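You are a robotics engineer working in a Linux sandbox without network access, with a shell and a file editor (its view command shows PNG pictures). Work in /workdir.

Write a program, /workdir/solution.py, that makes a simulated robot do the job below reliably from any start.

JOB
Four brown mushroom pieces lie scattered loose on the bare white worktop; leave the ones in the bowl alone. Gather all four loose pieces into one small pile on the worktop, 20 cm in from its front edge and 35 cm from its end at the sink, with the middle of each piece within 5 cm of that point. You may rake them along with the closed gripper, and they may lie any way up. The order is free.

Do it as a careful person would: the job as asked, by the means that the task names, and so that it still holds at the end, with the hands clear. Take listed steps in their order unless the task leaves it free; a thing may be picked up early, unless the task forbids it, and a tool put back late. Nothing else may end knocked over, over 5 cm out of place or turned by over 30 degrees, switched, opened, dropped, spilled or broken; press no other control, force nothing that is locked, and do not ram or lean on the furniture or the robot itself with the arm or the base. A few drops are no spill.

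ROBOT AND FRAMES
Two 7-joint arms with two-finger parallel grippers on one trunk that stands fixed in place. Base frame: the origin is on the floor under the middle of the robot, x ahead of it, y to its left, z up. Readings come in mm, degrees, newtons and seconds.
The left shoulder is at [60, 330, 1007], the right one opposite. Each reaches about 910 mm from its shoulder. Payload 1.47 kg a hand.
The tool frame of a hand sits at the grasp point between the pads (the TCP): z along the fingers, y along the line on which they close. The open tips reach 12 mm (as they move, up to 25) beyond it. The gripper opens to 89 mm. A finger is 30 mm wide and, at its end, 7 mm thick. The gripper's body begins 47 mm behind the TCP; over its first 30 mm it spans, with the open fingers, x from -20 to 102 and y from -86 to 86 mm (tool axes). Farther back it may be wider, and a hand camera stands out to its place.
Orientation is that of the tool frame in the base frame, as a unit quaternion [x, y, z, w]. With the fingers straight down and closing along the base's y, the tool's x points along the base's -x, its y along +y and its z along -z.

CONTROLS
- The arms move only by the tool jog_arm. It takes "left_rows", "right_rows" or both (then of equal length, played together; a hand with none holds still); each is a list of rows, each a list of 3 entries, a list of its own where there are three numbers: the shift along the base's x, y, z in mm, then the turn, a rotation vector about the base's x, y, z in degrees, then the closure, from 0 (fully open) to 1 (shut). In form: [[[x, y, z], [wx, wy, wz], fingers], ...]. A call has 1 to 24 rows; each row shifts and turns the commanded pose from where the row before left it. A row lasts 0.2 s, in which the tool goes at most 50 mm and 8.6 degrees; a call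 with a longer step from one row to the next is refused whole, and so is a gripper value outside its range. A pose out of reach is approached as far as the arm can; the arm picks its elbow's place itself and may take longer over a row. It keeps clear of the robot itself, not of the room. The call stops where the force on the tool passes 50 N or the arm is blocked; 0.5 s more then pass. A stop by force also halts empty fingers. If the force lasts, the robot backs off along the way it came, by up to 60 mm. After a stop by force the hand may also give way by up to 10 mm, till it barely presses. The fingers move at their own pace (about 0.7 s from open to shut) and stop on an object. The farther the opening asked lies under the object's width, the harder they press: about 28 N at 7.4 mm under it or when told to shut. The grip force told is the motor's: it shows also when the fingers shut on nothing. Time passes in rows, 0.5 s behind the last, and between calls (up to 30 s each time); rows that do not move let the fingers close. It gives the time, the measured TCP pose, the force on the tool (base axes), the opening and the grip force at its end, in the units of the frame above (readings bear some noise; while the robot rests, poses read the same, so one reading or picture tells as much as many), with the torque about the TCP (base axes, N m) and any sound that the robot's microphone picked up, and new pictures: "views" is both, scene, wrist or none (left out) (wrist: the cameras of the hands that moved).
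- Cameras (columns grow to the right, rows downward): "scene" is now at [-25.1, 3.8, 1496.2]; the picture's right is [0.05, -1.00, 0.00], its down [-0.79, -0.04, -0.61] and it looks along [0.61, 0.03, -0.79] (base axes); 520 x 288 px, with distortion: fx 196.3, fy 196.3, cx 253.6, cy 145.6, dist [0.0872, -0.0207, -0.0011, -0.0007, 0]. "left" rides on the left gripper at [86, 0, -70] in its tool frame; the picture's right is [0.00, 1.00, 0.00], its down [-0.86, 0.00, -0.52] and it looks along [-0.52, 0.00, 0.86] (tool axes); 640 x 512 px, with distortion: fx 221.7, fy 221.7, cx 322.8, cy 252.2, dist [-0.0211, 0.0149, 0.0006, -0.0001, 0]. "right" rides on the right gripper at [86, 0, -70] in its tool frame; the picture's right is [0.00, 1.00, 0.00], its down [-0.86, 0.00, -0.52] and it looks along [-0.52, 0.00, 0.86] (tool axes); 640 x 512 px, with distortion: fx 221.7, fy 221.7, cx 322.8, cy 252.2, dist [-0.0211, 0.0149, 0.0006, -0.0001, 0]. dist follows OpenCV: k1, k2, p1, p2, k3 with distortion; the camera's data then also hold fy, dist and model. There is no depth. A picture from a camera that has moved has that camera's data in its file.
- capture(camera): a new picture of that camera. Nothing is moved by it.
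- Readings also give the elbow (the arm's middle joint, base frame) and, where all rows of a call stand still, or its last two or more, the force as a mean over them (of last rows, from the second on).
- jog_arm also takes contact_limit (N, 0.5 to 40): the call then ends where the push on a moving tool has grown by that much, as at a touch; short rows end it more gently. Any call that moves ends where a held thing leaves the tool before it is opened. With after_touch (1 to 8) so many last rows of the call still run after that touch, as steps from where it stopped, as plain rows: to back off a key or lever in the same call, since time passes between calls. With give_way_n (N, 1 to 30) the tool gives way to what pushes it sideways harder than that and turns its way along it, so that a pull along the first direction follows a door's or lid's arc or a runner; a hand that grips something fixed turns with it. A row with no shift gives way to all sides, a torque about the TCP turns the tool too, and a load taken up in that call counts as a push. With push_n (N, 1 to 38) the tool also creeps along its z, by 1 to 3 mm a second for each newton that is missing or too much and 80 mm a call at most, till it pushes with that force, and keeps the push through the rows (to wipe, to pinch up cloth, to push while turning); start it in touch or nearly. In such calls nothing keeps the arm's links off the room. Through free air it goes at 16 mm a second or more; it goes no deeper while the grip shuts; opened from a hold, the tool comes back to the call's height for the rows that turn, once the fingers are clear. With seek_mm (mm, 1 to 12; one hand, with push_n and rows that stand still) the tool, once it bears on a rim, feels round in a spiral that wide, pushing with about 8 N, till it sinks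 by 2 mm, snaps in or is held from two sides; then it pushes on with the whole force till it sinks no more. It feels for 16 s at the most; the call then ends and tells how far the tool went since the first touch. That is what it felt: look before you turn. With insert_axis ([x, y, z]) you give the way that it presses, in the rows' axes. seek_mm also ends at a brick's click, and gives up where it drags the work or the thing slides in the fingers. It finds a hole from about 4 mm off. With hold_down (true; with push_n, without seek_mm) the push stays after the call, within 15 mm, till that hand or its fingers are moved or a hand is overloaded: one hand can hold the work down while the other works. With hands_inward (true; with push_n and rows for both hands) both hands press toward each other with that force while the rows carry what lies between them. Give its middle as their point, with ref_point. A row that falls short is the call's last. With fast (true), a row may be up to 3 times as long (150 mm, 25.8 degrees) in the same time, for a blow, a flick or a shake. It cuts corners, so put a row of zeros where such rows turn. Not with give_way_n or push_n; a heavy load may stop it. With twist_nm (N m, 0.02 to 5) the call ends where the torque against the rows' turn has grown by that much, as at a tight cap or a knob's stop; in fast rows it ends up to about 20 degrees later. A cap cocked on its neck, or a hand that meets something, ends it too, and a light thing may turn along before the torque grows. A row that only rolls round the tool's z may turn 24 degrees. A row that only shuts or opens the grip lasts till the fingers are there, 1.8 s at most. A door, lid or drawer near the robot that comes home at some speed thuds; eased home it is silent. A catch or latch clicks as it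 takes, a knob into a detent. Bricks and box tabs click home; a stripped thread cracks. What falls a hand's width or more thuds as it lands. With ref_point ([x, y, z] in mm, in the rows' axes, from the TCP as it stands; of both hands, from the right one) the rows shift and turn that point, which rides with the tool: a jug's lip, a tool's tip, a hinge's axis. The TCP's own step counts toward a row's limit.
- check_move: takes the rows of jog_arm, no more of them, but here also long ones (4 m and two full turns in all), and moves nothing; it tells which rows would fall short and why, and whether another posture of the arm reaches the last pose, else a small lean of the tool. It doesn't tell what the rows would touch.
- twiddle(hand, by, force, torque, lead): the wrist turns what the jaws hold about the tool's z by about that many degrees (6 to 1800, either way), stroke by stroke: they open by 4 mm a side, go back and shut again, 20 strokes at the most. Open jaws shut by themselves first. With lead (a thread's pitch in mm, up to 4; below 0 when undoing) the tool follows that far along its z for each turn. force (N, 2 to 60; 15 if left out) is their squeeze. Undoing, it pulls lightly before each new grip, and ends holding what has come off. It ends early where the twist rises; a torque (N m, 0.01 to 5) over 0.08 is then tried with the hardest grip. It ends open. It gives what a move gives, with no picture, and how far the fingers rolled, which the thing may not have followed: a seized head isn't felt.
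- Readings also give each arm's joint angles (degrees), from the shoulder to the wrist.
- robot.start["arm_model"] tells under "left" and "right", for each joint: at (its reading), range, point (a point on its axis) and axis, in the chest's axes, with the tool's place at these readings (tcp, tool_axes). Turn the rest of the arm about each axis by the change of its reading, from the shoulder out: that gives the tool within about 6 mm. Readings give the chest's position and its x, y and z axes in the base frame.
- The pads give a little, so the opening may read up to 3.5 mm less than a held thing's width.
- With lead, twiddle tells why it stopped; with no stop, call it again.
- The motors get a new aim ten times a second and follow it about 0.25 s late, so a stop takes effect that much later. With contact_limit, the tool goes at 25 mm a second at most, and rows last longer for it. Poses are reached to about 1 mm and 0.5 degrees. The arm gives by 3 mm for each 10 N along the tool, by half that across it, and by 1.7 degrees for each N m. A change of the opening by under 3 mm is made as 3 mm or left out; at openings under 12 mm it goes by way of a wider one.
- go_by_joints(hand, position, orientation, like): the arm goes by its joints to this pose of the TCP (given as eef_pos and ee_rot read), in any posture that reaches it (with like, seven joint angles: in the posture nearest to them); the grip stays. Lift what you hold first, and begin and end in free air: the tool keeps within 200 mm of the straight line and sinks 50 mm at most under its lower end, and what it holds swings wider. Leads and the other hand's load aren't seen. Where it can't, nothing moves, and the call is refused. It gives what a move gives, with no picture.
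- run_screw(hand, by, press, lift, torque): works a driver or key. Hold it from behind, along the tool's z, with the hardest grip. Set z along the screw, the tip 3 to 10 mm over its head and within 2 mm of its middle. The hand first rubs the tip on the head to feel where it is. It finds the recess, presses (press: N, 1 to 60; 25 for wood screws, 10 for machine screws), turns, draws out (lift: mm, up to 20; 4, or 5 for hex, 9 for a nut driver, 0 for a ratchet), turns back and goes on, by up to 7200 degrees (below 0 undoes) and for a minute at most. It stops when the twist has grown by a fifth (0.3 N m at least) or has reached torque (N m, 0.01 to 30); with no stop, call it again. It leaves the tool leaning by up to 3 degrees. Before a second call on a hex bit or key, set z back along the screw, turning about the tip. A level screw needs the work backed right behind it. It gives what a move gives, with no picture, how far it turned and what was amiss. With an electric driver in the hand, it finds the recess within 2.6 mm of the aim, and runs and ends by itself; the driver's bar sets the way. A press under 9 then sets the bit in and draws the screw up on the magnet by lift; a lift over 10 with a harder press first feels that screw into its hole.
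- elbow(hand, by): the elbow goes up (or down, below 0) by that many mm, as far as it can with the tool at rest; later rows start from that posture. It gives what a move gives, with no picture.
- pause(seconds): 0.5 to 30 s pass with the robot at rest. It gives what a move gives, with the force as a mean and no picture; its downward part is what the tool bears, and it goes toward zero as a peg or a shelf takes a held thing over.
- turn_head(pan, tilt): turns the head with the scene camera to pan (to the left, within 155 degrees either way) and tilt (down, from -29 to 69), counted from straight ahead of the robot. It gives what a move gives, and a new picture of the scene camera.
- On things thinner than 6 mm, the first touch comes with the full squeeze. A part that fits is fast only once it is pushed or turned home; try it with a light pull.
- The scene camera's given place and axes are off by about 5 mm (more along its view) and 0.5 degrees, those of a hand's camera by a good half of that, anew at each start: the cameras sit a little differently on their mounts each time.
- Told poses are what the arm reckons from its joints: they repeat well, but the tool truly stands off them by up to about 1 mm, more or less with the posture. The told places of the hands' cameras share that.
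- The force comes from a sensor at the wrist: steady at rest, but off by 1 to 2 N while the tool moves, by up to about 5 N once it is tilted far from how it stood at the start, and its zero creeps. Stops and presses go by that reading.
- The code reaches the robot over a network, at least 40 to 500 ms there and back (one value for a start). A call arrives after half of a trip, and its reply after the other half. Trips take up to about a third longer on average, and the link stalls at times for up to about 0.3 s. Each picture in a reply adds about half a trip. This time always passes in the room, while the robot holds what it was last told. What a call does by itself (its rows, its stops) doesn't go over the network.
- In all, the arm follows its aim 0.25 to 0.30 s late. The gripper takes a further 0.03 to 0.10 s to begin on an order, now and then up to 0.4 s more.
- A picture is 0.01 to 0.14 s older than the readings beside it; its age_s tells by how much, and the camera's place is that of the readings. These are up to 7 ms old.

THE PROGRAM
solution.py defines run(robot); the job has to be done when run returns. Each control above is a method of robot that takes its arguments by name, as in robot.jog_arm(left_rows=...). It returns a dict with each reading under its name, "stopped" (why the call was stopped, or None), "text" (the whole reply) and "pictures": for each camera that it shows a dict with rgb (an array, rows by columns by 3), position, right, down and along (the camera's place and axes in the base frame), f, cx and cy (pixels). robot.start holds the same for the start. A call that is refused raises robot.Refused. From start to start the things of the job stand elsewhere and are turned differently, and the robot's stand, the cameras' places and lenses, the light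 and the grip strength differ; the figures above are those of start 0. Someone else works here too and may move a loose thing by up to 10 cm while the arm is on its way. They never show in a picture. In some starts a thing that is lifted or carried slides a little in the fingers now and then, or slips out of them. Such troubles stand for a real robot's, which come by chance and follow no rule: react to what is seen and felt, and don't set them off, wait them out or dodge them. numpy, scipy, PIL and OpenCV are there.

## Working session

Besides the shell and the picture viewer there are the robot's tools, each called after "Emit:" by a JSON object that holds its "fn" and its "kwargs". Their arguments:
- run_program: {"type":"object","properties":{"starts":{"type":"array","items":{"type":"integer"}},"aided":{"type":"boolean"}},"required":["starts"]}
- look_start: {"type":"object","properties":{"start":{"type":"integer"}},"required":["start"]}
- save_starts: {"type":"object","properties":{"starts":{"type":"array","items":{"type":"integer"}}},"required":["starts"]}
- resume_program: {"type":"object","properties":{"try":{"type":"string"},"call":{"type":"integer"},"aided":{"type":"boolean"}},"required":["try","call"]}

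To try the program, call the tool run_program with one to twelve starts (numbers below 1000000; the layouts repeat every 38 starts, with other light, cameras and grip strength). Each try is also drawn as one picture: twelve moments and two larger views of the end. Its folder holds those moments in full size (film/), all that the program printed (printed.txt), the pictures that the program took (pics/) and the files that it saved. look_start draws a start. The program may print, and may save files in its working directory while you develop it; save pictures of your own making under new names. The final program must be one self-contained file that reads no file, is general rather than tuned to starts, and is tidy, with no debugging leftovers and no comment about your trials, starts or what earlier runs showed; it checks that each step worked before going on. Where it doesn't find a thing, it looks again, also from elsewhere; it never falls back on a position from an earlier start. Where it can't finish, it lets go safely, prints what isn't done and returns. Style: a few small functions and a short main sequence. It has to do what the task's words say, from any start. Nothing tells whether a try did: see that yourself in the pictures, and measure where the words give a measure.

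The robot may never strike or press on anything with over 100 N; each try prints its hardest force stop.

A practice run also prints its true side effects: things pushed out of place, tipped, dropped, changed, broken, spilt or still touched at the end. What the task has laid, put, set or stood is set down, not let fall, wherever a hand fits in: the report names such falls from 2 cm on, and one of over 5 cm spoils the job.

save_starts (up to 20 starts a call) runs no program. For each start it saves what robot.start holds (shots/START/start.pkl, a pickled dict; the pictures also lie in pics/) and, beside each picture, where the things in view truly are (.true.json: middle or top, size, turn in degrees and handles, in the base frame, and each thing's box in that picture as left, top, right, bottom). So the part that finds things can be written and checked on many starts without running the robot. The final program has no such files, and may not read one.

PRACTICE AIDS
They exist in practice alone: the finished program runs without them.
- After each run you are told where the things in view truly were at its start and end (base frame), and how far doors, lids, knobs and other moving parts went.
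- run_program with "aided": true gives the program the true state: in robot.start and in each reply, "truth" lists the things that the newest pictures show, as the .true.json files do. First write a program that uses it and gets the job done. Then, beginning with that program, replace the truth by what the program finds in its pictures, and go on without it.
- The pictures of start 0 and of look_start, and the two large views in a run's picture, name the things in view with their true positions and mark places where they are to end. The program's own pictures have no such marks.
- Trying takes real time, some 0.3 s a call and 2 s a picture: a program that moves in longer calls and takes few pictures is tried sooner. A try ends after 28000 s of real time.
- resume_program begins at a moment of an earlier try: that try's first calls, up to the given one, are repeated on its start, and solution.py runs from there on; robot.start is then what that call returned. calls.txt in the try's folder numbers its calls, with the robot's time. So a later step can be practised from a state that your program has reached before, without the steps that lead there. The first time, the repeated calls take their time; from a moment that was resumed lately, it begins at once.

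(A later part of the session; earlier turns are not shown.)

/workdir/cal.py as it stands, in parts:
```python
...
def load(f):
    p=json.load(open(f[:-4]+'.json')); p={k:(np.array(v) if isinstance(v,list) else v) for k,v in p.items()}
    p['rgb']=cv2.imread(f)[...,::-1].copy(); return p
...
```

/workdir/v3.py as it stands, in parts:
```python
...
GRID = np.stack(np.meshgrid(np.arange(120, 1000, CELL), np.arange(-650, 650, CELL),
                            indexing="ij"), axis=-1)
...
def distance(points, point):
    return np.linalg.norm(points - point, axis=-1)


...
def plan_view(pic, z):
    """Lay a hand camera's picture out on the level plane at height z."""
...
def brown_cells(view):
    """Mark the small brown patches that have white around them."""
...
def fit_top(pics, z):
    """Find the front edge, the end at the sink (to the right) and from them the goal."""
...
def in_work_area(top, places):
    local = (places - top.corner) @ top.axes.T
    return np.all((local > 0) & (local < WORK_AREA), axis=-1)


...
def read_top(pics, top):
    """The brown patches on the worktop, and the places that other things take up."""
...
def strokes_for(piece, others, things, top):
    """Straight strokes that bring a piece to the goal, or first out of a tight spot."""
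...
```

```bash
cd /workdir && cat solution.py && ls && ls runs
```

```text
"""Rake the four loose mushroom pieces into one small pile with the shut gripper.

Lengths are in mm, angles in degrees, places in the robot's base frame.
"""
from collections import namedtuple

import cv2
import numpy as np
from scipy import ndimage
from scipy.spatial import cKDTree
from scipy.spatial.transform import Rotation

# The job.
PIECES = 4
FROM_FRONT, FROM_END = 200.0, 350.0
PILE_RADIUS = 44.0        # all that is brown has to end this near the goal
WORK_AREA = (470, 750)    # depth and length of worktop searched, from its corner
FREE_DEPTH = 390.0        # the hand's body stays this near the front, off the crockery
HALF_HEIGHT = 6.0         # of a piece
PIECE_LENGTH = 36.0

# The robot.
SIDES = {"left": 1, "right": -1}
SHOULDER = np.array([60.0, 330.0, 1007.0])
WRIST_BACK, WRIST_ASIDE, WRIST_REACH = 247.0, 76.0, 635.0
TIP_LENGTH = 25.0
PADS = np.array([[x, y, z] for x, z in ((15, 20), (10, 25), (-10, 25), (-15, 20))
                 for y in (-6, 6)], float)      # the shut pads' corners, in tool axes
BODY = np.array([[102.0, -25.0, -47.0], [102.0, 25.0, -47.0]])   # the camera's side
DOWN = Rotation.from_quat([0, 1, 0, 0])
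UP = np.array([0.0, 0.0, 1.0])

# The way of working.
FIRST_CENTRE = np.array([550.0, 0.0, 850.0])   # looked at till the goal is known
LOOKOUTS = [(-80, 220, 300), (-30, 150, 250), (-130, 280, 330)]
HOVER = 45.0   # heights of the fingertips over the worktop
GAP = 7.0
SKIM = 1.5
STEP = 16.0               # of a push between two looks
STOP_SHORT = 24.0         # of the goal, for the fingertips
MOST_STROKES = 24

# The plan view on which all pictures are laid out.
CELL = 2.0
GRID = np.stack(np.meshgrid(np.arange(120, 1000, CELL), np.arange(-650, 650, CELL),
                            indexing="ij"), axis=-1)

View = namedtuple("View", "eye z light brown seen")
Top = namedtuple("Top", "corner axes z goal")
Stroke = namedtuple("Stroke", "hand rot lean way start end centre")


class GiveUp(Exception):
    """The job cannot be carried on."""


def unit(degrees):
    return np.array([np.cos(np.radians(degrees)), np.sin(np.radians(degrees))])


def across(way):
    return np.array([-way[1], way[0]])


def distance(points, point):
    return np.linalg.norm(points - point, axis=-1)


# ---------------------------------------------------------------- seeing

def plan_view(pic, z):
    """Lay a hand camera's picture out on the level plane at height z."""
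    eye = np.asarray(pic["position"])
    rays = np.dstack([GRID, np.full(GRID.shape[:2], z)]) - eye
    depth = np.maximum(rays @ pic["along"], 1e-3)
    x, y = (np.clip(rays @ pic[axis] / depth, -2, 2) for axis in ("right", "down"))
    k1, k2, p1, p2, k3 = pic["dist"]
    r2 = x * x + y * y
    bend = 1 + r2 * (k1 + r2 * (k2 + r2 * k3))
    u = pic["cx"] + pic["f"] * (x * bend + 2 * p1 * x * y + p2 * (r2 + 2 * x * x))
    v = pic["cy"] + pic["fy"] * (y * bend + 2 * p2 * x * y + p1 * (r2 + 2 * y * y))

    rgb = cv2.GaussianBlur(pic["rgb"].astype(np.float32), (0, 0), 0.9)
    grey = rgb.mean(axis=2)
    rgb /= np.median(rgb[grey >= np.percentile(grey, 75)], axis=0)
    rgb = cv2.remap(rgb, u.astype(np.float32), v.astype(np.float32), cv2.INTER_LINEAR)
    inside = (u > 1) & (u < grey.shape[1] - 2) & (v > 1) & (v < grey.shape[0] - 2)
    gripper = (y > 0.56) | ((y > 0.04) & (np.abs(x) < 0.11 + 0.4 * y))
    red, blue = rgb[..., 0], rgb[..., 2]
    return View(eye, z, rgb.mean(axis=2), inside * (red - blue) / (red + blue + 0.2),
                inside & ~gripper)


def brown_cells(view):
    """Mark the small brown patches that have white around them."""
    found = np.zeros(view.seen.shape, bool)
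    labels, _ = ndimage.label((view.brown > 0.07) & (view.light < 0.8))
    for label in np.unique(labels[(view.brown > 0.11) & (labels > 0)]):
        patch = labels == label
        if not 60 < patch.sum() * CELL ** 2 < 4000:
            continue
        near, far = (ndimage.binary_dilation(patch, iterations=n) for n in (3, 8))
        ring = view.light[far & ~near & view.seen]
        if ring.size and np.mean(ring > 0.5) > 0.6:
            found |= patch
    return ndimage.binary_fill_holes(found | ndimage.binary_closing(found))


def patches(cells):
    labels, count = ndimage.label(cells, np.ones((3, 3)))
    return [GRID[labels == label] for label in range(1, count + 1)]


def height_by_stereo(views):
    """The worktop's height, from where both cameras' rays to the pieces meet."""
    spots = [np.array([p.mean(axis=0) for p in patches(brown_cells(v))]) for v in views]
    if not all(len(s) for s in spots):
        return None

    def agreement(z):
        one, other = (v.eye[:2] + (s - v.eye[:2]) * (z - v.eye[2]) / (v.z - v.eye[2])
                      for v, s in zip(views, spots))
        return np.exp(-(distance(one[:, None], other) / 15) ** 2).sum()

    z = max(views[0].z + np.arange(-120, 120), key=agreement)
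    return z - HALF_HEIGHT if agreement(z) > 1.2 else None


def brightness_steps(views):
    """Places where the brightness changes, and its slope there."""
    places, slopes = [], []
    for view in views:
        slope = np.dstack(np.gradient(ndimage.gaussian_filter(view.light, 1)))
        keep = ndimage.binary_erosion(view.seen, iterations=4) & (distance(slope, 0) > 0.015)
        places.append(GRID[keep])
        slopes.append(slope[keep])
    return np.vstack(places), np.vstack(slopes)


def strongest_edge(places, slopes, normal):
    """Strength and offset of the best straight dark-to-white edge with this normal."""
    rise = slopes @ normal
    weight = rise * (rise > 0.9 * distance(slopes, 0))
    bins = np.arange(-1200.5, 1201)
    votes = ndimage.gaussian_filter1d(np.histogram(places @ normal, bins, weights=weight)[0], 2)
    return votes.max(), bins[votes.argmax()] + 0.5


def fit_top(pics, z):
    """Find the front edge, the end at the sink (to the right) and from them the goal."""
    places, slopes = brightness_steps([plan_view(pic, z) for pic in pics])
    (front_strength, front), angle = max((strongest_edge(places, slopes, unit(a)), a)
                                         for a in np.arange(-25, 25, 0.2))
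    axes = np.array([unit(angle), unit(angle + 90)])
    strip = np.abs(places @ axes[0] - front - 80) < 70
    end_strength, end = strongest_edge(places[strip], slopes[strip], axes[1])
    print("edges", front_strength, end_strength)
    if front_strength < 3 or end_strength < 0.6:
        return None
    corner = np.array([front, end]) @ axes
    return Top(corner, axes, z, corner + np.array([FROM_FRONT, FROM_END]) @ axes)


def in_work_area(top, places):
    local = (places - top.corner) @ top.axes.T
    return np.all((local > 0) & (local < WORK_AREA), axis=-1)


def best_brown(views):
    """Brown cells of several views, each heap taken from the camera that sees it best."""
    masks = [brown_cells(view) for view in views]
    heaps, count = ndimage.label(ndimage.binary_dilation(np.any(masks, axis=0), iterations=3))
    brown = np.zeros(heaps.shape, bool)
    for heap in (heaps == label for label in range(1, count + 1)):
        ranks = [(not mask[heap].any(), not view.seen[heap].all(),
                  distance(GRID[heap].mean(axis=0), view.eye[:2]))
                 for view, mask in zip(views, masks)]
        brown |= heap & masks[ranks.index(min(ranks))]
    return brown


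def read_top(pics, top):
    """The brown patches on the worktop, and the places that other things take up."""
    views = [plan_view(pic, top.z + HALF_HEIGHT) for pic in pics]
    brown = best_brown(views)
    seen = np.any([v.seen for v in views], axis=0)
    white = np.any([v.seen & (v.light > 0.5) for v in views], axis=0)
    inner = ndimage.binary_erosion(in_work_area(top, GRID), iterations=6)
    dark = seen & ~white & inner & ~ndimage.binary_dilation(brown, iterations=4)
    return [p for p in patches(brown) if in_work_area(top, p.mean(axis=0))], GRID[dark]


def sideways_error(pic):
    """How far a hand camera sits right of its told place, judged by the shut pads."""
    top, left = int(pic["cy"] + 0.16 * pic["fy"]), int(pic["cx"]) - 24
    profile = pic["rgb"][top:top + 6, left:left + 49].mean(axis=(0, 2))
    dark = np.flatnonzero(profile < (profile.min() + profile.max()) / 2)
    if not (20 <= len(dark) <= 30 and np.ptp(dark) < 30 and profile[[0, -1]].min() > 2 * profile.min()):
        return None
    return (pic["cx"] - left - dark.mean()) / pic["f"] * 108


# ---------------------------------------------------------------- moving

class Arms:
    """Moves the hands, fingers shut, and keeps the newest readings."""

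    def __init__(self, robot):
        self.robot, self.now = robot, robot.start
        self.camera_error = {}

    def pose(self, hand):
        return (np.array(self.now[hand + "_eef_pos"]),
                Rotation.from_quat(self.now[hand + "_ee_rot"]))

    def rows(self, hand, points, rot, step, turn_step=8.0):
        here, now = self.pose(hand)
        turn, rows = (rot * now.inv()).as_rotvec(degrees=True), []
        for point in points:
            count = int(max(distance(point, here) / step, distance(turn, 0) / turn_step)) + 1
            rows += [[((point - here) / count).tolist(), (turn / count).tolist(), 1.0]] * count
            here, turn = point, np.zeros(3)
        return rows

    def can_reach(self, hand, points, rot):
        rows = self.rows(hand, points, rot, np.inf, np.inf)
        return "every row is in reach" in self.robot.check_move(**{hand + "_rows": rows})["text"]

    def move(self, hand, points, rot, step=40.0, **options):
        """Take the TCP through the points; tell whether it got there unstopped."""
        rows = self.rows(hand, points, rot, step)
        for first in range(0, len(rows), 24):
            self.now = self.robot.jog_arm(**{hand + "_rows": rows[first:first + 24]},
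                                          views="none", **options)
            if self.now["stopped"]:
                if "as much as was asked" not in self.now["stopped"]:
                    print("STOPPED", self.now["stopped"], self.pose(hand)[0])
                return False
        return distance(self.pose(hand)[0], points[-1]) < 5

    def lift(self, hand, z):
        here, rot = self.pose(hand)
        if here[2] < z - 5:
            self.move(hand, [np.append(here[:2], z)], rot, step=20)

    def picture(self, hand):
        pic = dict(self.robot.capture(camera=hand)["pictures"][hand])
        if self.camera_error.get(hand) is None:
            self.camera_error[hand] = sideways_error(pic)
            print("camera", hand, self.camera_error[hand])
        pic["position"] = pic["position"] + (self.camera_error[hand] or 0) * pic["right"]
        return pic


def tcp_for(stroke, place, z):
    """The TCP that puts the pads' leading side at this place, their tip at height z."""
    pads, side = stroke.rot.apply(PADS), across(stroke.way)
    nose = (pads[:, :2] @ stroke.way).max() * stroke.way + (pads[:2, :2] @ side).mean() * side
    return np.append(place - nose, z - pads[:, 2].min())


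def look(arms, centre, lookout):
    """Hold both hands high over the worktop and return their cameras' pictures."""
    for hand, side in SIDES.items():
        spot = centre + np.array(lookout) * (1, side, 1)
        if distance(arms.pose(hand)[0], spot) > 5:
            arms.move(hand, [spot], DOWN)
    return [arms.picture(hand) for hand in SIDES]


def touch_down(arms, hand, tcp, rot, doubt):
    """Lower the tips lightly on to the worktop, due at this TCP; return the height error."""
    if arms.move(hand, [tcp + (doubt + 3) * UP], rot, step=4, contact_limit=3):
        arms.move(hand, [tcp - doubt * UP], rot, step=1.2, contact_limit=3)
    return arms.pose(hand)[0][2] - tcp[2]


def feel_height(arms, top, taken):
    """Touch a bare spot near the goal and return the worktop's height there."""
    spots = [top.goal + np.array([-back, along]) @ top.axes
             for back in (40, 90, 140) for along in (0, -50, 50)]
    spot = max(spots, key=lambda s: distance(taken, s).min())
    hand = "left" if spot[1] > 0 else "right"
    tcp = np.append(spot, top.z + TIP_LENGTH)
    if not arms.move(hand, [tcp + HOVER * UP], DOWN):
        return None
    error = touch_down(arms, hand, tcp, DOWN, doubt=20)
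    arms.lift(hand, tcp[2] + HOVER)
    print("felt", top.z, error)
    return top.z + error if abs(error) < 19 else None


def find_top(arms):
    """Locate the worktop and the goal on it, from other lookouts if need be."""
    for lookout in LOOKOUTS:
        pics = look(arms, FIRST_CENTRE, lookout)
        z = height_by_stereo([plan_view(pic, FIRST_CENTRE[2]) for pic in pics])
        top = z and fit_top(pics, z)
        if not top:
            continue
        pieces, things = read_top(pics, top)
        z = pieces and feel_height(arms, top, np.vstack(pieces + [things]))
        top = z and fit_top(pics, z)
        if top:
            return top
    raise GiveUp("the worktop's edges and height were not found")


def survey(arms, top, least_brown):
    """Look over the worktop, from other lookouts too while some piece is unaccounted for."""
    pics = []
    for lookout in LOOKOUTS:
        pics += look(arms, np.append(top.goal, top.z), lookout)
        pieces, things = read_top(pics, top)
        complete = len(pieces) >= PIECES or sum(map(len, pieces)) >= least_brown
        print("survey", [(p.mean(0).round().tolist(), len(p), round(distance(p, top.goal).max())) for p in pieces], complete)
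        if complete:
            break
    return pieces, things, complete


# ---------------------------------------------------------------- planning

def outer_piece(patch, goal):
    """Of a patch, which may be several pieces, the piece farthest from the goal."""
    return patch[distance(patch, patch[distance(patch, goal).argmax()]) < PIECE_LENGTH]


def wrist_distance(hand, tcp, rot):
    axis = rot.apply(UP)
    arm = tcp - WRIST_BACK * axis - SHOULDER * (1, SIDES[hand], 1)
    return np.hypot(arm @ axis, distance(np.cross(arm, axis), 0) - WRIST_ASIDE)


def holds(heading, place):
    """Ways to hold a hand with the pads' edge and the camera forward, each with its cost."""
    for hand, side in SIDES.items():
        yaw = (side * (heading - 180) + 15) % 360 - 15
        inward = SHOULDER[:2] * (1, side) - place
        axis = np.append(across(inward), 0) / distance(inward, 0)
        for lean in (0, 10, 20, 30) if yaw <= 175 else ():
            rot = (Rotation.from_rotvec(lean * axis, degrees=True)
                   * Rotation.from_euler("z", side * yaw, degrees=True) * DOWN)
            yield hand, rot, lean, 0.03 * lean ** 2


def crowding(tree, start, way, length, half_width):
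    """How far, at the worst, things intrude on the margin round this rectangle."""
    points = [start + a * way + b * across(way)
              for a in np.linspace(0, length, int(abs(length) / 5) + 2)
              for b in np.linspace(-half_width, half_width, 7)]
    return max(0.0, 12 - tree.query(points)[0].min())


def strokes_for(piece, others, things, top):
    """Straight strokes that bring a piece to the goal, or first out of a tight spot."""
    centre = piece.mean(axis=0)
    to_goal = top.goal - centre
    everything, fixed = cKDTree(np.vstack([others, things])), cKDTree(things)
    depth_limit = max(FREE_DEPTH, (centre - top.corner) @ top.axes[0] + 40)
    for turn in range(-100, 101, 10):
        heading = np.degrees(np.arctan2(to_goal[1], to_goal[0])) + turn
        way = unit(heading)
        rear = centre + way * ((piece - centre) @ way).min()
        start = rear - GAP * way
        end = rear + way * max(40, 0.7 * to_goal @ way) if turn else top.goal - STOP_SHORT * way
        if not in_work_area(top, end + PIECE_LENGTH * way):
            continue
        cost = (abs(turn) + 20 * bool(turn)
                + 12 * crowding(everything, start, way, -30, 10)
                + 4 * crowding(fixed, start, way, distance(end, start) + 20, 12))
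        for hand, rot, lean, hold_cost in holds(heading, start):
            stroke = Stroke(hand, rot, lean, way, start, end, centre)
            tcps = [tcp_for(stroke, place, top.z + HOVER) for place in (start, end)]
            stretch = max(wrist_distance(hand, tcp, rot) for tcp in tcps)
            body = np.vstack([tcp + rot.apply(BODY) for tcp in tcps])
            if (stretch < WRIST_REACH and body[:, 2].min() > top.z + HOVER + 28
                    and ((body[:, :2] - top.corner) @ top.axes[0]).max() < depth_limit):
                yield cost + hold_cost + 0.3 * max(0, stretch - 560), stroke


def choose_stroke(arms, top, pieces, things):
    """The easiest stroke that an arm can make for any piece that lies astray."""
    options, brown = [], np.vstack(pieces)
    for patch in pieces:
        if distance(patch, top.goal).max() > PILE_RADIUS:
            piece = outer_piece(patch, top.goal)
            others = brown[cKDTree(piece).query(brown)[0] > 0]
            options += strokes_for(piece, others, things, top)
    for cost, s in sorted(options, key=lambda option: option[0])[:40]:
        path = [tcp_for(s, place, top.z + height)
                for place, height in ((s.start, HOVER), (s.start, 0), (s.end, 0), (s.end, HOVER))]
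        ok = arms.can_reach(s.hand, path, s.rot)
        print("option", round(cost), s.hand, s.centre.round(), s.way.round(2), s.start.round(), s.end.round(), s.rot.apply([1, 0, 0]).round(2), "lean", s.lean, ok)
        if ok:
            return s
    raise GiveUp("no arm gets behind the pieces that are left")


# ---------------------------------------------------------------- raking

def rear_of_piece(arms, top, stroke, expected):
    """Look closely: the place for the tips right behind the piece, None if it is gone."""
    cells = GRID[brown_cells(plan_view(arms.picture(stroke.hand), top.z + HALF_HEIGHT))]
    cells = cells[distance(cells, expected) < 26]
    if len(cells) * CELL ** 2 < 80:
        return None
    ahead, side = cells @ stroke.way, across(stroke.way)
    return ahead.min() * stroke.way + (cells[ahead < ahead.min() + 24] @ side).mean() * side


def push(arms, top, stroke, tips, z):
    """Push in short steps, backing off after each to see the piece and get behind it."""
    way, side = stroke.way, across(stroke.way)
    while (stroke.end - tips) @ way > GAP + 2:
        rear = rear_of_piece(arms, top, stroke, tips + (GAP + 12) * way)
        if rear is None:
            print("lost")
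            return
        offset = (rear - tips) @ side
        print("   push lean %d gap %.1f offset %.1f left %.0f" % (stroke.lean, (rear - tips) @ way, offset, (stroke.end - tips) @ way), arms.now[stroke.hand + "_wrist_force"], arms.pose(stroke.hand)[0][2].round(1))
        tips = tips + side * offset
        left = stroke.end - tips
        slant = np.clip(left @ side / max(left @ way, 30), -0.25, 0.25)
        front = tips + min(GAP + STEP, left @ way) * (way + slant * side)
        path = [tips, front, front - GAP * way]
        if not arms.move(stroke.hand, [tcp_for(stroke, p, z) for p in path], stroke.rot,
                         step=10, contact_limit=3.5):
            print("JAM lean", stroke.lean)
            return
        tips = path[-1]


def rake(arms, top, stroke):
    """Make one stroke. Return the place of anything that the hand met coming down."""
    hand, rot, way = stroke.hand, stroke.rot, stroke.way
    if not arms.move(hand, [tcp_for(stroke, stroke.start, top.z + HOVER)], rot):
        return [stroke.start]
    rear = rear_of_piece(arms, top, stroke, stroke.centre)
    if rear is None or distance(rear - GAP * way, stroke.start) > 20:
        print("moved", rear)
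        return []
    tips = rear - GAP * way
    tcp = tcp_for(stroke, tips, top.z)
    error = touch_down(arms, hand, tcp, rot, doubt=4)
    print("touch", round(error, 1), "correction", (tips - stroke.start).round(1))
    if error < 3:
        z = top.z + SKIM + (error if error > -3.5 else 0)
        arms.move(hand, [tcp_for(stroke, tips, z)], rot)
        push(arms, top, stroke, tips, z)
    arms.lift(hand, tcp[2] + HOVER)
    return [] if error < 3 else [tips]


def gather(arms, top):
    """Rake and look by turns till every piece is seen to lie in the pile."""
    least_brown, met = np.inf, []
    for _ in range(MOST_STROKES):
        pieces, things, complete = survey(arms, top, least_brown)
        if len(pieces) == PIECES:
            least_brown = 0.8 * sum(map(len, pieces))
        if all(distance(p, top.goal).max() <= PILE_RADIUS for p in pieces):
            if complete:
                return
            raise GiveUp("not all four pieces could be seen")
        met += rake(arms, top, choose_stroke(arms, top, pieces, np.vstack([things, *met])))
    raise GiveUp("some piece still lies outside the pile")


def run(robot):
    arms = Arms(robot)
    try:
        top = find_top(arms)
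        print("top", top)
        gather(arms, top)
        print("Done: the four pieces lie in one pile at the goal.")
    except (GiveUp, robot.Refused) as reason:
        for hand in SIDES:
            arms.lift(hand, FIRST_CENTRE[2] + 150)
        print("The pile is not finished:", reason)
cal.py
col.py
off.py
pics
runs
sheet.py
shots
side.py
solution.py
start0
stats.py
tab.py
v1.py
v2.py
v3.py
002_start1
004_start0
005_start0
005_start8
006_start8
007_start13
007_start3
007_start8
008_start13
008_start3
008_start8
```

```bash
cd /workdir && cat off.py stats.py sheet.py cal.py && ls runs/008_start3 runs/008_start3/pics | head -60 && cat runs/008_start3/printed.txt
```

```text
import json,numpy as np,pickle,cv2,time,sys
import solution as S
def truth(s):
    th={}
    for c in ['scene','left','right']:
        for t in json.load(open(f'shots/{s%38}/pics/000_{c}.true.json'))['things']:
            th[(t['name'],tuple(t.get('centre',t.get('top'))))]=t
    w=[t for t in th.values() if t['name']=='right worktop'][0]
    a=np.radians(w['yaw']); ex=np.array([np.cos(a),np.sin(a)]); ey=np.array([-np.sin(a),np.cos(a)])
    goal=np.array(w['top'][:2])+ex*(330-310)-ey*(290-170)
    return goal,w['yaw']+90,[t['centre'] for t in th.values() if t['name'].startswith('mush')]
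if __name__=='__main__':
  for s in range(38):
    d=pickle.load(open(f'shots/{s}/start.pkl','rb'))
    pics=[d['pictures'][c] for c in S.SIDES]
    t=time.time()
    z=S.height_by_stereo([S.plan_view(p,850.) for p in pics])
    top=S.fit_top(pics,850.)
    g,a,ps=truth(s)
    if top is None: print(s,z,'none'); continue
    pieces,things=S.read_top(pics,top)
    print(s,z,'goal err',(top.goal-g).round(1),'ang %.1f'%(np.degrees(np.arctan2(top.axes[0][1],top.axes[0][0]))-a),[(round(min(np.linalg.norm(p.mean(0)-q[:2]) for q in ps)),len(p)) for p in pieces],'%.1fs'%(time.time()-t))
import sys,re,collections,numpy as np
off=collections.defaultdict(list); gap=collections.defaultdict(list); jam=collections.Counter()
for r in sys.argv[1:]:
    first=True; n=0; ev=[]
    for l in open(r+'/printed.txt'):
        if l.startswith('touch'): first=True; n+=1
        m=re.match(r'\s+push lean (\S+) gap (\S+) offset (\S+)',l)
        if m:
            if not first: off[m[1]].append(float(m[3])); gap[m[1]].append(float(m[2]))
            first=False
        if l.startswith('JAM'): jam[l.split()[-1]]+=1
        if l.startswith(('lost','moved','STOP','The pile','Trace')) or (l.startswith('touch') and float(l.split()[1])>=3): ev.append(l.strip()[:70])
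    print(r,n,'strokes',ev)
for k in off:
    o=np.abs(off[k]); print('lean',k,'steps',len(o),'|off| mean %.1f p90 %.1f max %.1f'%(o.mean(),np.percentile(o,90),o.max()),'gap %.1f'%np.median(gap[k]),'jams',jam[k])
import sys,glob,json,cv2,numpy as np
run=sys.argv[1]; lo=int(sys.argv[2]) if len(sys.argv)>2 else 0; hi=int(sys.argv[3]) if len(sys.argv)>3 else 999
tiles=[]
for f in sorted(glob.glob(run+'/pics/*.png')):
    n=int(f.split('/')[-1][:3])
    j=json.load(open(f[:-4]+'.json'))
    if j['position'][2]>1050 or not lo<=n<=hi: continue
    im=cv2.imread(f)[215:375,222:422].copy()
    cv2.putText(im,f.split('/')[-1][:5],(2,14),0,.5,(0,0,255),1)
    tiles.append(im)
tiles=tiles[:64]
while len(tiles)%8: tiles.append(np.zeros_like(tiles[0]))
cv2.imwrite('pics/a.png',np.vstack([np.hstack(tiles[i:i+8]) for i in range(0,len(tiles),8)]))
import sys,glob,json,cv2,numpy as np,solution as S
def load(f):
    p=json.load(open(f[:-4]+'.json')); p={k:(np.array(v) if isinstance(v,list) else v) for k,v in p.items()}
    p['rgb']=cv2.imread(f)[...,::-1].copy(); return p
if __name__=='__main__':
  for r in sys.argv[1:]:
    for h in ('left','right'):
        print(r,h,[None if e is None else round(e,1) for e in [S.sideways_error(load(f)) for f in sorted(glob.glob(f'{r}/pics/*{h}.png'))[:22]]])
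runs/008_start3:
calls.txt
film
film.png
pics
printed.txt
solution.py

runs/008_start3/pics:
000_left.json
000_left.png
000_right.json
000_right.png
000_scene.json
000_scene.png
003_left.json
003_left.png
004_right.json
004_right.png
014_left.json
014_left.png
015_right.json
015_right.png
019_right.json
019_right.png
024_right.json
024_right.png
026_right.json
026_right.png
029_right.json
029_right.png
031_right.json
031_right.png
034_right.json
034_right.png
036_right.json
036_right.png
039_right.json
039_right.png
041_right.json
041_right.png
044_right.json
044_right.png
049_left.json
049_left.png
050_right.json
050_right.png
053_left.json
053_left.png
058_left.json
058_left.png
061_left.json
061_left.png
063_left.json
063_left.png
066_left.json
066_left.png
068_left.json
068_left.png
071_left.json
camera left 0.14614343707713678
camera right 1.1204330175913453
edges 32.18999481483978 3.633317751347249
felt 854.0 -4.7999999999999545
edges 32.580061764861284 3.613442896007382
top Top(corner=array([ 370.02098681, -374.83392232]), axes=array([[ 0.99912283,  0.04187565],
       [-0.04187565,  0.99912283]]), z=np.float64(849.2), goal=array([555.18907402, -16.76580104]))
survey [([481.0, 178.0], 55, 219), ([498.0, -155.0], 98, 162), ([633.0, 98.0], 78, 149), ([690.0, -179.0], 139, 227)] True
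option 0 right [ 498. -155.] [0.38 0.92] [ 491. -173.] [546. -39.] [0.38 0.92 0.  ] lean 0 True
touch 0.3 correction [ 1.5 -1.5]
   push lean 0 gap 4.1 offset 0.4 left 146 [0.1, 0.3, -0.1] 875.3
   push lean 0 gap 4.4 offset -2.7 left 130 [0.1, 0.1, -0.1] 876.5
   push lean 0 gap 4.4 offset -3.5 left 114 [-0.1, 0.4, 0.0] 876.0
   push lean 0 gap 3.0 offset -1.5 left 98 [0.0, 0.0, -0.1] 875.8
   push lean 0 gap 2.2 offset -1.3 left 82 [0.0, 0.3, -0.3] 875.9
   push lean 0 gap 2.5 offset -1.3 left 66 [0.0, 0.1, -0.2] 876.4
   push lean 0 gap 3.6 offset -1.9 left 50 [0.0, 0.3, 0.0] 876.0
   push lean 0 gap 1.0 offset -1.8 left 34 [0.4, 0.2, -0.2] 876.0
   push lean 0 gap 3.9 offset -1.6 left 18 [-0.1, 0.1, -0.1] 875.6
survey [([481.0, 178.0], 56, 219), ([548.0, -34.0], 110, 29), ([633.0, 98.0], 78, 149), ([690.0, -179.0], 140, 227)] True
option 3 left [633.  98.] [-0.56 -0.83] [643. 112.] [569.   3.] [-0.56 -0.83 -0.04] lean 10 True
touch -0.2 correction [-3.2  6.1]
   push lean 10 gap 5.9 offset -0.1 left 135 [0.2, 0.0, 0.0] 876.1
   push lean 10 gap 3.2 offset 1.0 left 119 [0.0, -0.2, 0.1] 876.9
   push lean 10 gap 1.6 offset 0.1 left 103 [0.1, 0.1, 0.1] 876.7
   push lean 10 gap 3.3 offset 0.2 left 87 [0.0, -0.2, 0.2] 876.3
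   push lean 10 gap 1.7 offset 0.7 left 71 [0.3, 0.0, 0.1] 876.6
   push lean 10 gap 1.3 offset 0.2 left 55 [0.2, -0.1, 0.0] 876.7
   push lean 10 gap 1.9 offset 0.7 left 39 [0.2, 0.0, 0.1] 876.5
   push lean 10 gap 2.0 offset -0.0 left 23 [0.2, -0.2, -0.1] 876.7
survey [([481.0, 178.0], 56, 220), ([548.0, -34.0], 111, 29), ([561.0, -4.0], 77, 25), ([690.0, -178.0], 140, 226)] True
option 4 right [ 690. -178.] [-0.64  0.77] [ 704. -196.] [571. -35.] [-0.63  0.77 -0.08] lean 10 True
touch 0.2 correction [-7.5 10.4]
   push lean 10 gap 5.7 offset -0.2 left 196 [-0.1, 0.4, -0.1] 876.9
   push lean 10 gap 2.5 offset -2.5 left 180 [0.1, 0.5, 0.1] 877.6
   push lean 10 gap 0.9 offset -0.1 left 164 [0.1, 0.5, 0.1] 877.3
   push lean 10 gap 3.3 offset -1.2 left 148 [0.2, 0.3, 0.3] 877.4
   push lean 10 gap 1.6 offset -1.0 left 132 [-0.1, 0.4, -0.1] 877.2
   push lean 10 gap -0.3 offset -0.7 left 116 [0.1, 0.2, 0.1] 877.4
   push lean 10 gap -0.7 offset -0.3 left 100 [0.0, 0.6, -0.1] 877.2
   push lean 10 gap -1.0 offset -0.8 left 84 [-0.3, 0.6, 0.1] 877.5
   push lean 10 gap 1.4 offset -0.9 left 68 [0.1, 0.3, 0.4] 877.1
   push lean 10 gap -0.3 offset -1.2 left 52 [0.0, 0.7, 0.2] 877.3
   push lean 10 gap -0.6 offset -1.4 left 36 [0.0, 0.5, 0.2] 877.5
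   push lean 10 gap -2.3 offset 0.4 left 20 [-0.1, 0.4, 0.4] 876.6
survey [([481.0, 179.0], 59, 220), ([555.0, -21.0], 331, 33)] True
option 115 left [481. 179.] [-0.63 -0.78] [490. 190.] [440. 128.] [-0.63 -0.78  0.  ] lean 0 True
touch -0.1 correction [-4.5  8. ]
   push lean 0 gap 3.6 offset -0.2 left 84 [0.5, 0.1, 0.0] 875.6
   push lean 0 gap -0.8 offset -2.2 left 68 [0.2, 0.0, 0.1] 875.8
   push lean 0 gap -1.2 offset -2.3 left 52 [-0.2, 0.5, -0.6] 875.3
   push lean 0 gap 0.2 offset -2.7 left 36 [0.2, -0.1, 0.0] 876.1
   push lean 0 gap -0.1 offset -3.2 left 20 [0.1, -0.1, 0.0] 875.6
survey [([434.0, 124.0], 90, 203), ([555.0, -21.0], 332, 33)] True
option 0 left [434. 124.] [ 0.65 -0.76] [418. 142.] [540.   1.] [ 0.65 -0.76  0.  ] lean 0 True
touch 0.1 correction [-4.4  3.7]
   push lean 0 gap 5.5 offset -0.3 left 191 [0.2, 0.0, 0.1] 875.2
   push lean 0 gap 3.6 offset 0.7 left 175 [0.3, 0.1, 0.0] 876.6
   push lean 0 gap 1.9 offset 1.0 left 159 [0.3, 0.1, 0.0] 875.4
   push lean 0 gap 1.5 offset 1.8 left 143 [0.3, 0.0, 0.2] 875.8
   push lean 0 gap -0.4 offset 2.0 left 127 [0.1, 0.2, -0.2] 875.6
   push lean 0 gap -1.2 offset 1.8 left 111 [0.3, 0.2, -0.1] 875.8
   push lean 0 gap -2.9 offset 1.1 left 95 [0.3, 0.0, -0.1] 875.6
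   push lean 0 gap -1.7 offset 1.7 left 79 [0.2, 0.2, 0.0] 876.0
   push lean 0 gap -2.5 offset 1.3 left 63 [0.3, 0.0, -0.1] 876.1
   push lean 0 gap -4.0 offset 1.7 left 47 [0.5, 0.0, 0.1] 875.3
   push lean 0 gap -3.1 offset 1.7 left 31 [0.1, 0.0, -0.2] 875.6
   push lean 0 gap -0.9 offset 3.2 left 15 [0.5, -0.3, 0.1] 875.9
survey [([553.0, -16.0], 441, 33)] True
Done: the four pieces lie in one pile at the goal.
```

```bash
cd /workdir && ls runs/008_start3/pics | tail -70 | grep png | tr '\n' ' '; cat runs/008_start3/pics/003_left.json; cat shots/3/pics/000_left.true.json | head -80
```

```text
095_right.png 097_right.png 100_right.png 102_right.png 104_right.png 107_right.png 109_right.png 111_right.png 114_right.png 116_right.png 121_left.png 122_right.png 125_left.png 130_left.png 132_left.png 134_left.png 137_left.png 139_left.png 144_left.png 145_right.png 148_left.png 153_left.png 155_left.png 157_left.png 159_left.png 162_left.png 164_left.png 166_left.png 168_left.png 171_left.png 173_left.png 175_left.png 177_left.png 182_left.png 183_right.png {"position": [383.9, 220.0, 1219.8], "right": [-0.0003, 1.0, -0.0004], "down": [0.8567, 0.0004, 0.5158], "along": [0.5158, -0.0002, -0.8567], "f": 221.7, "cx": 322.8, "cy": 252.2, "fy": 221.7, "dist": [-0.0211, 0.0149, 0.0006, -0.0001, 0], "model": "radial", "age_s": 0.046}{"time_s": 0.0, "things": [{"name": "mushroom piece", "centre": [473.0, 186.0, 856.0], "size": [33.0, 16.0, 13.0], "yaw": 134.0, "tilt": 2, "foot_top_z": [849.0, 863.0], "box": [300, 219, 318, 235]}, {"name": "right worktop", "top": [675.0, 10.0, 850.0], "size": [660.0, 580.0], "yaw": -87.0}, {"name": "mushroom piece", "centre": [500.0, -154.0, 856.0], "size": [30.0, 21.0, 11.0], "yaw": 27.0, "tilt": 1, "foot_top_z": [850.0, 861.0], "box": [90, 234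, 113, 250]}, {"name": "mushroom piece", "centre": [630.0, 102.0, 856.0], "size": [23.0, 19.0, 12.0], "yaw": -71.0, "tilt": 2, "foot_top_z": [849.0, 862.0], "box": [262, 295, 275, 304]}, {"name": "mushroom piece", "centre": [683.0, -169.0, 855.0], "size": [26.0, 22.0, 10.0], "yaw": -37.0, "tilt": 6, "foot_top_z": [848.0, 861.0], "box": [134, 313, 147, 325]}, {"name": "trivet", "centre": [669.0, 240.0, 859.0], "size": [180.0, 180.0, 18.0], "yaw": -87.0, "tilt": 0, "foot_top_z": [850.0, 868.0], "box": [293, 282, 385, 348]}]}
```

View /workdir/runs/008_start3/film.png

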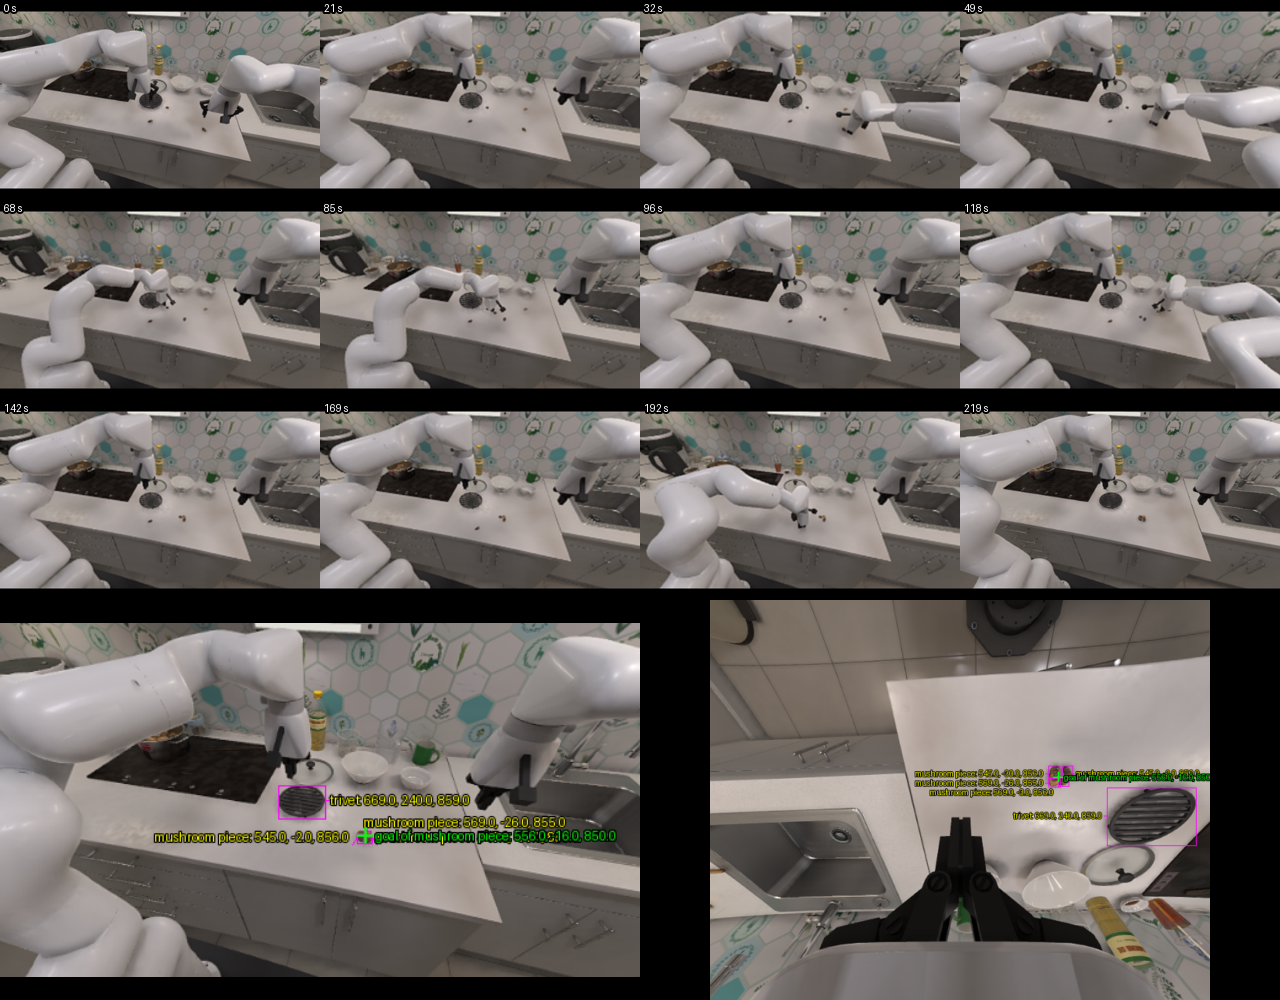

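View /workdir/runs/008_start3/pics/003_left.png

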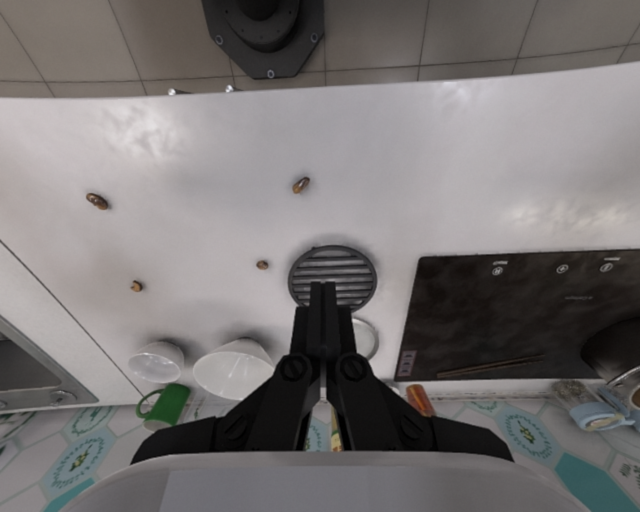

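```bash
cd /workdir && cat > zoom.py <<'E'
import sys,cv2,numpy as np,solution as S
from cal import load
def tile(f,c,r=40,z=856):
    p=load(f); v=S.plan_view(p,z)
    m=S.brown_cells(v)
    i,j=int((c[0]-120)/2),int((c[1]+650)/2); n=r//2
    sl=np.s_[i-n:i+n,j-n:j+n]
    ims=[np.clip(v.light[sl],0,1),np.clip(v.brown[sl]*4+0.2,0,1),m[sl]*1.0]
    return np.hstack([cv2.resize((x*255).astype(np.uint8),(240,240),interpolation=cv2.INTER_NEAREST) for x in ims])
if __name__=='__main__':
    r='runs/008_start3/pics/'
    rows=[tile(r+'003_left.png',(473,186)),tile(r+'004_right.png',(473,186)),tile(r+'125_left.png',(473,186)),tile(r+'130_left.png',(473,186))]
    raw=[cv2.resize(cv2.imread(r+'003_left.png')[165:205,281:321],(240,240),interpolation=cv2.INTER_CUBIC)]
    raw.append(raw[0]*0)
    raw+= [cv2.resize(cv2.imread(r+n)[215:375,242:402],(240,240),interpolation=cv2.INTER_CUBIC) for n in ('125_left.png','130_left.png')]
    cv2.imwrite('pics/a.png',np.hstack([cv2.cvtColor(np.vstack(rows),cv2.COLOR_GRAY2BGR),np.vstack(raw)]))
E
python zoom.py
```

```text
(no output)
```

View /workdir/pics/a.png

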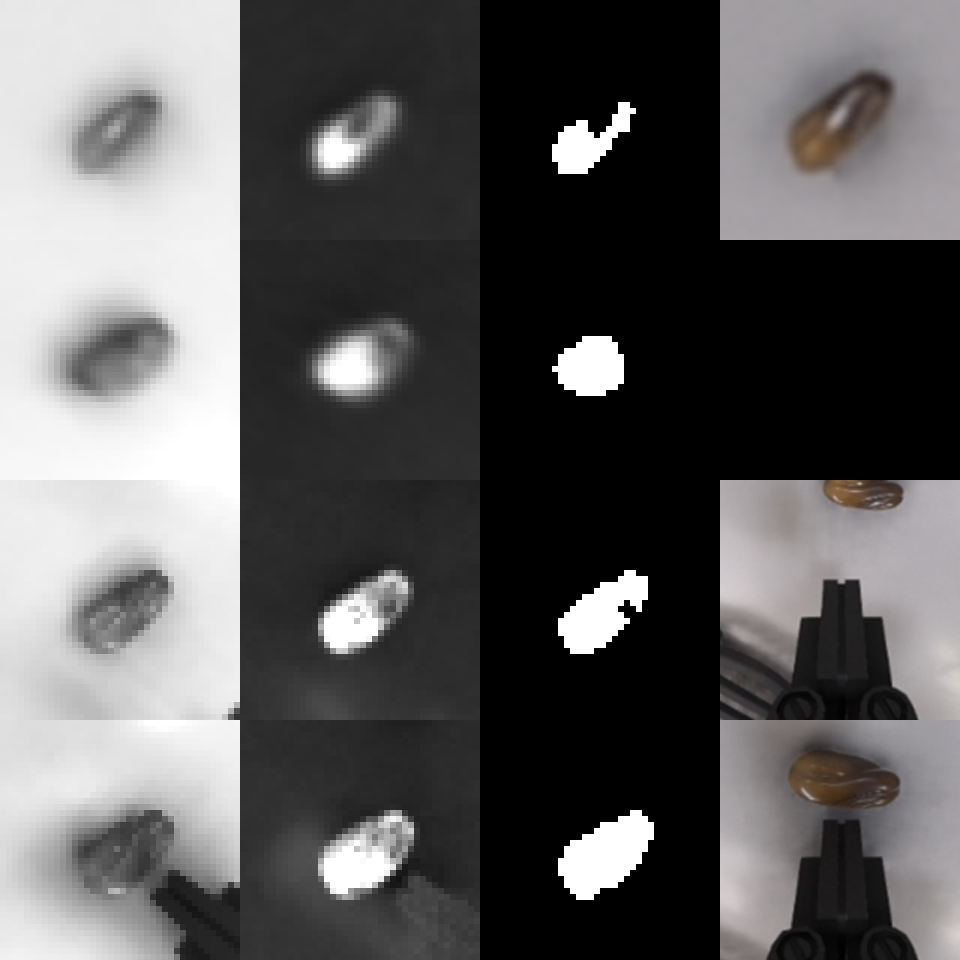

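```bash
cd /workdir && cat > dbg.py <<'E'
import sys,cv2,numpy as np,solution as S
from cal import load
r='runs/008_start3/pics/'
pics=[load(r+'121_left.png'),load(r+'122_right.png')]
top=S.fit_top([load(r+'003_left.png'),load(r+'004_right.png')],849.2)
pieces,things=S.read_top(pics,top)
im=np.full(S.GRID.shape[:2]+(3,),255,np.uint8)
def idx(p): return ((p[:,0]-120)/2).astype(int),((p[:,1]+650)/2).astype(int)
im[S.in_work_area(top,S.GRID)]=(230,230,230)
im[idx(things)]=0
for p in pieces: im[idx(p)]=(0,0,255)
cv2.imwrite('pics/a.png',cv2.resize(im[::-1,::-1],None,fx=2,fy=2,interpolation=cv2.INTER_NEAREST))
pa=pieces[0]
o=sorted(S.strokes_for(pa,np.vstack(pieces[1:]),things,top),key=lambda o:o[0])
for c,s in o[:8]: print(round(c),s.hand,s.way.round(2),s.lean,s.start.round(),s.end.round())
print(np.sort(S.distance(things,pa.mean(0)))[:10])
E
python dbg.py
```

```text
edges 32.526695954250094 3.609969661562825
117 left [-0.63 -0.78] 0 [490. 189.] [439. 127.]
120 left [-0.63 -0.78] 10 [490. 189.] [439. 127.]
128 left [-0.76 -0.65] 0 [491. 187.] [448. 150.]
129 left [-0.63 -0.78] 20 [490. 189.] [439. 127.]
131 left [-0.76 -0.65] 10 [491. 187.] [448. 150.]
139 left [-0.49 -0.87] 0 [488. 192.] [439. 103.]
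139 left [-0.86 -0.51] 0 [493. 186.] [452. 161.]
140 left [-0.76 -0.65] 20 [491. 187.] [448. 150.]
[14.82618277 16.56612161 17.25134195 17.37482838 17.58786334 18.66829801
 18.76777794 18.99424157 20.07799891 20.18419933]
```

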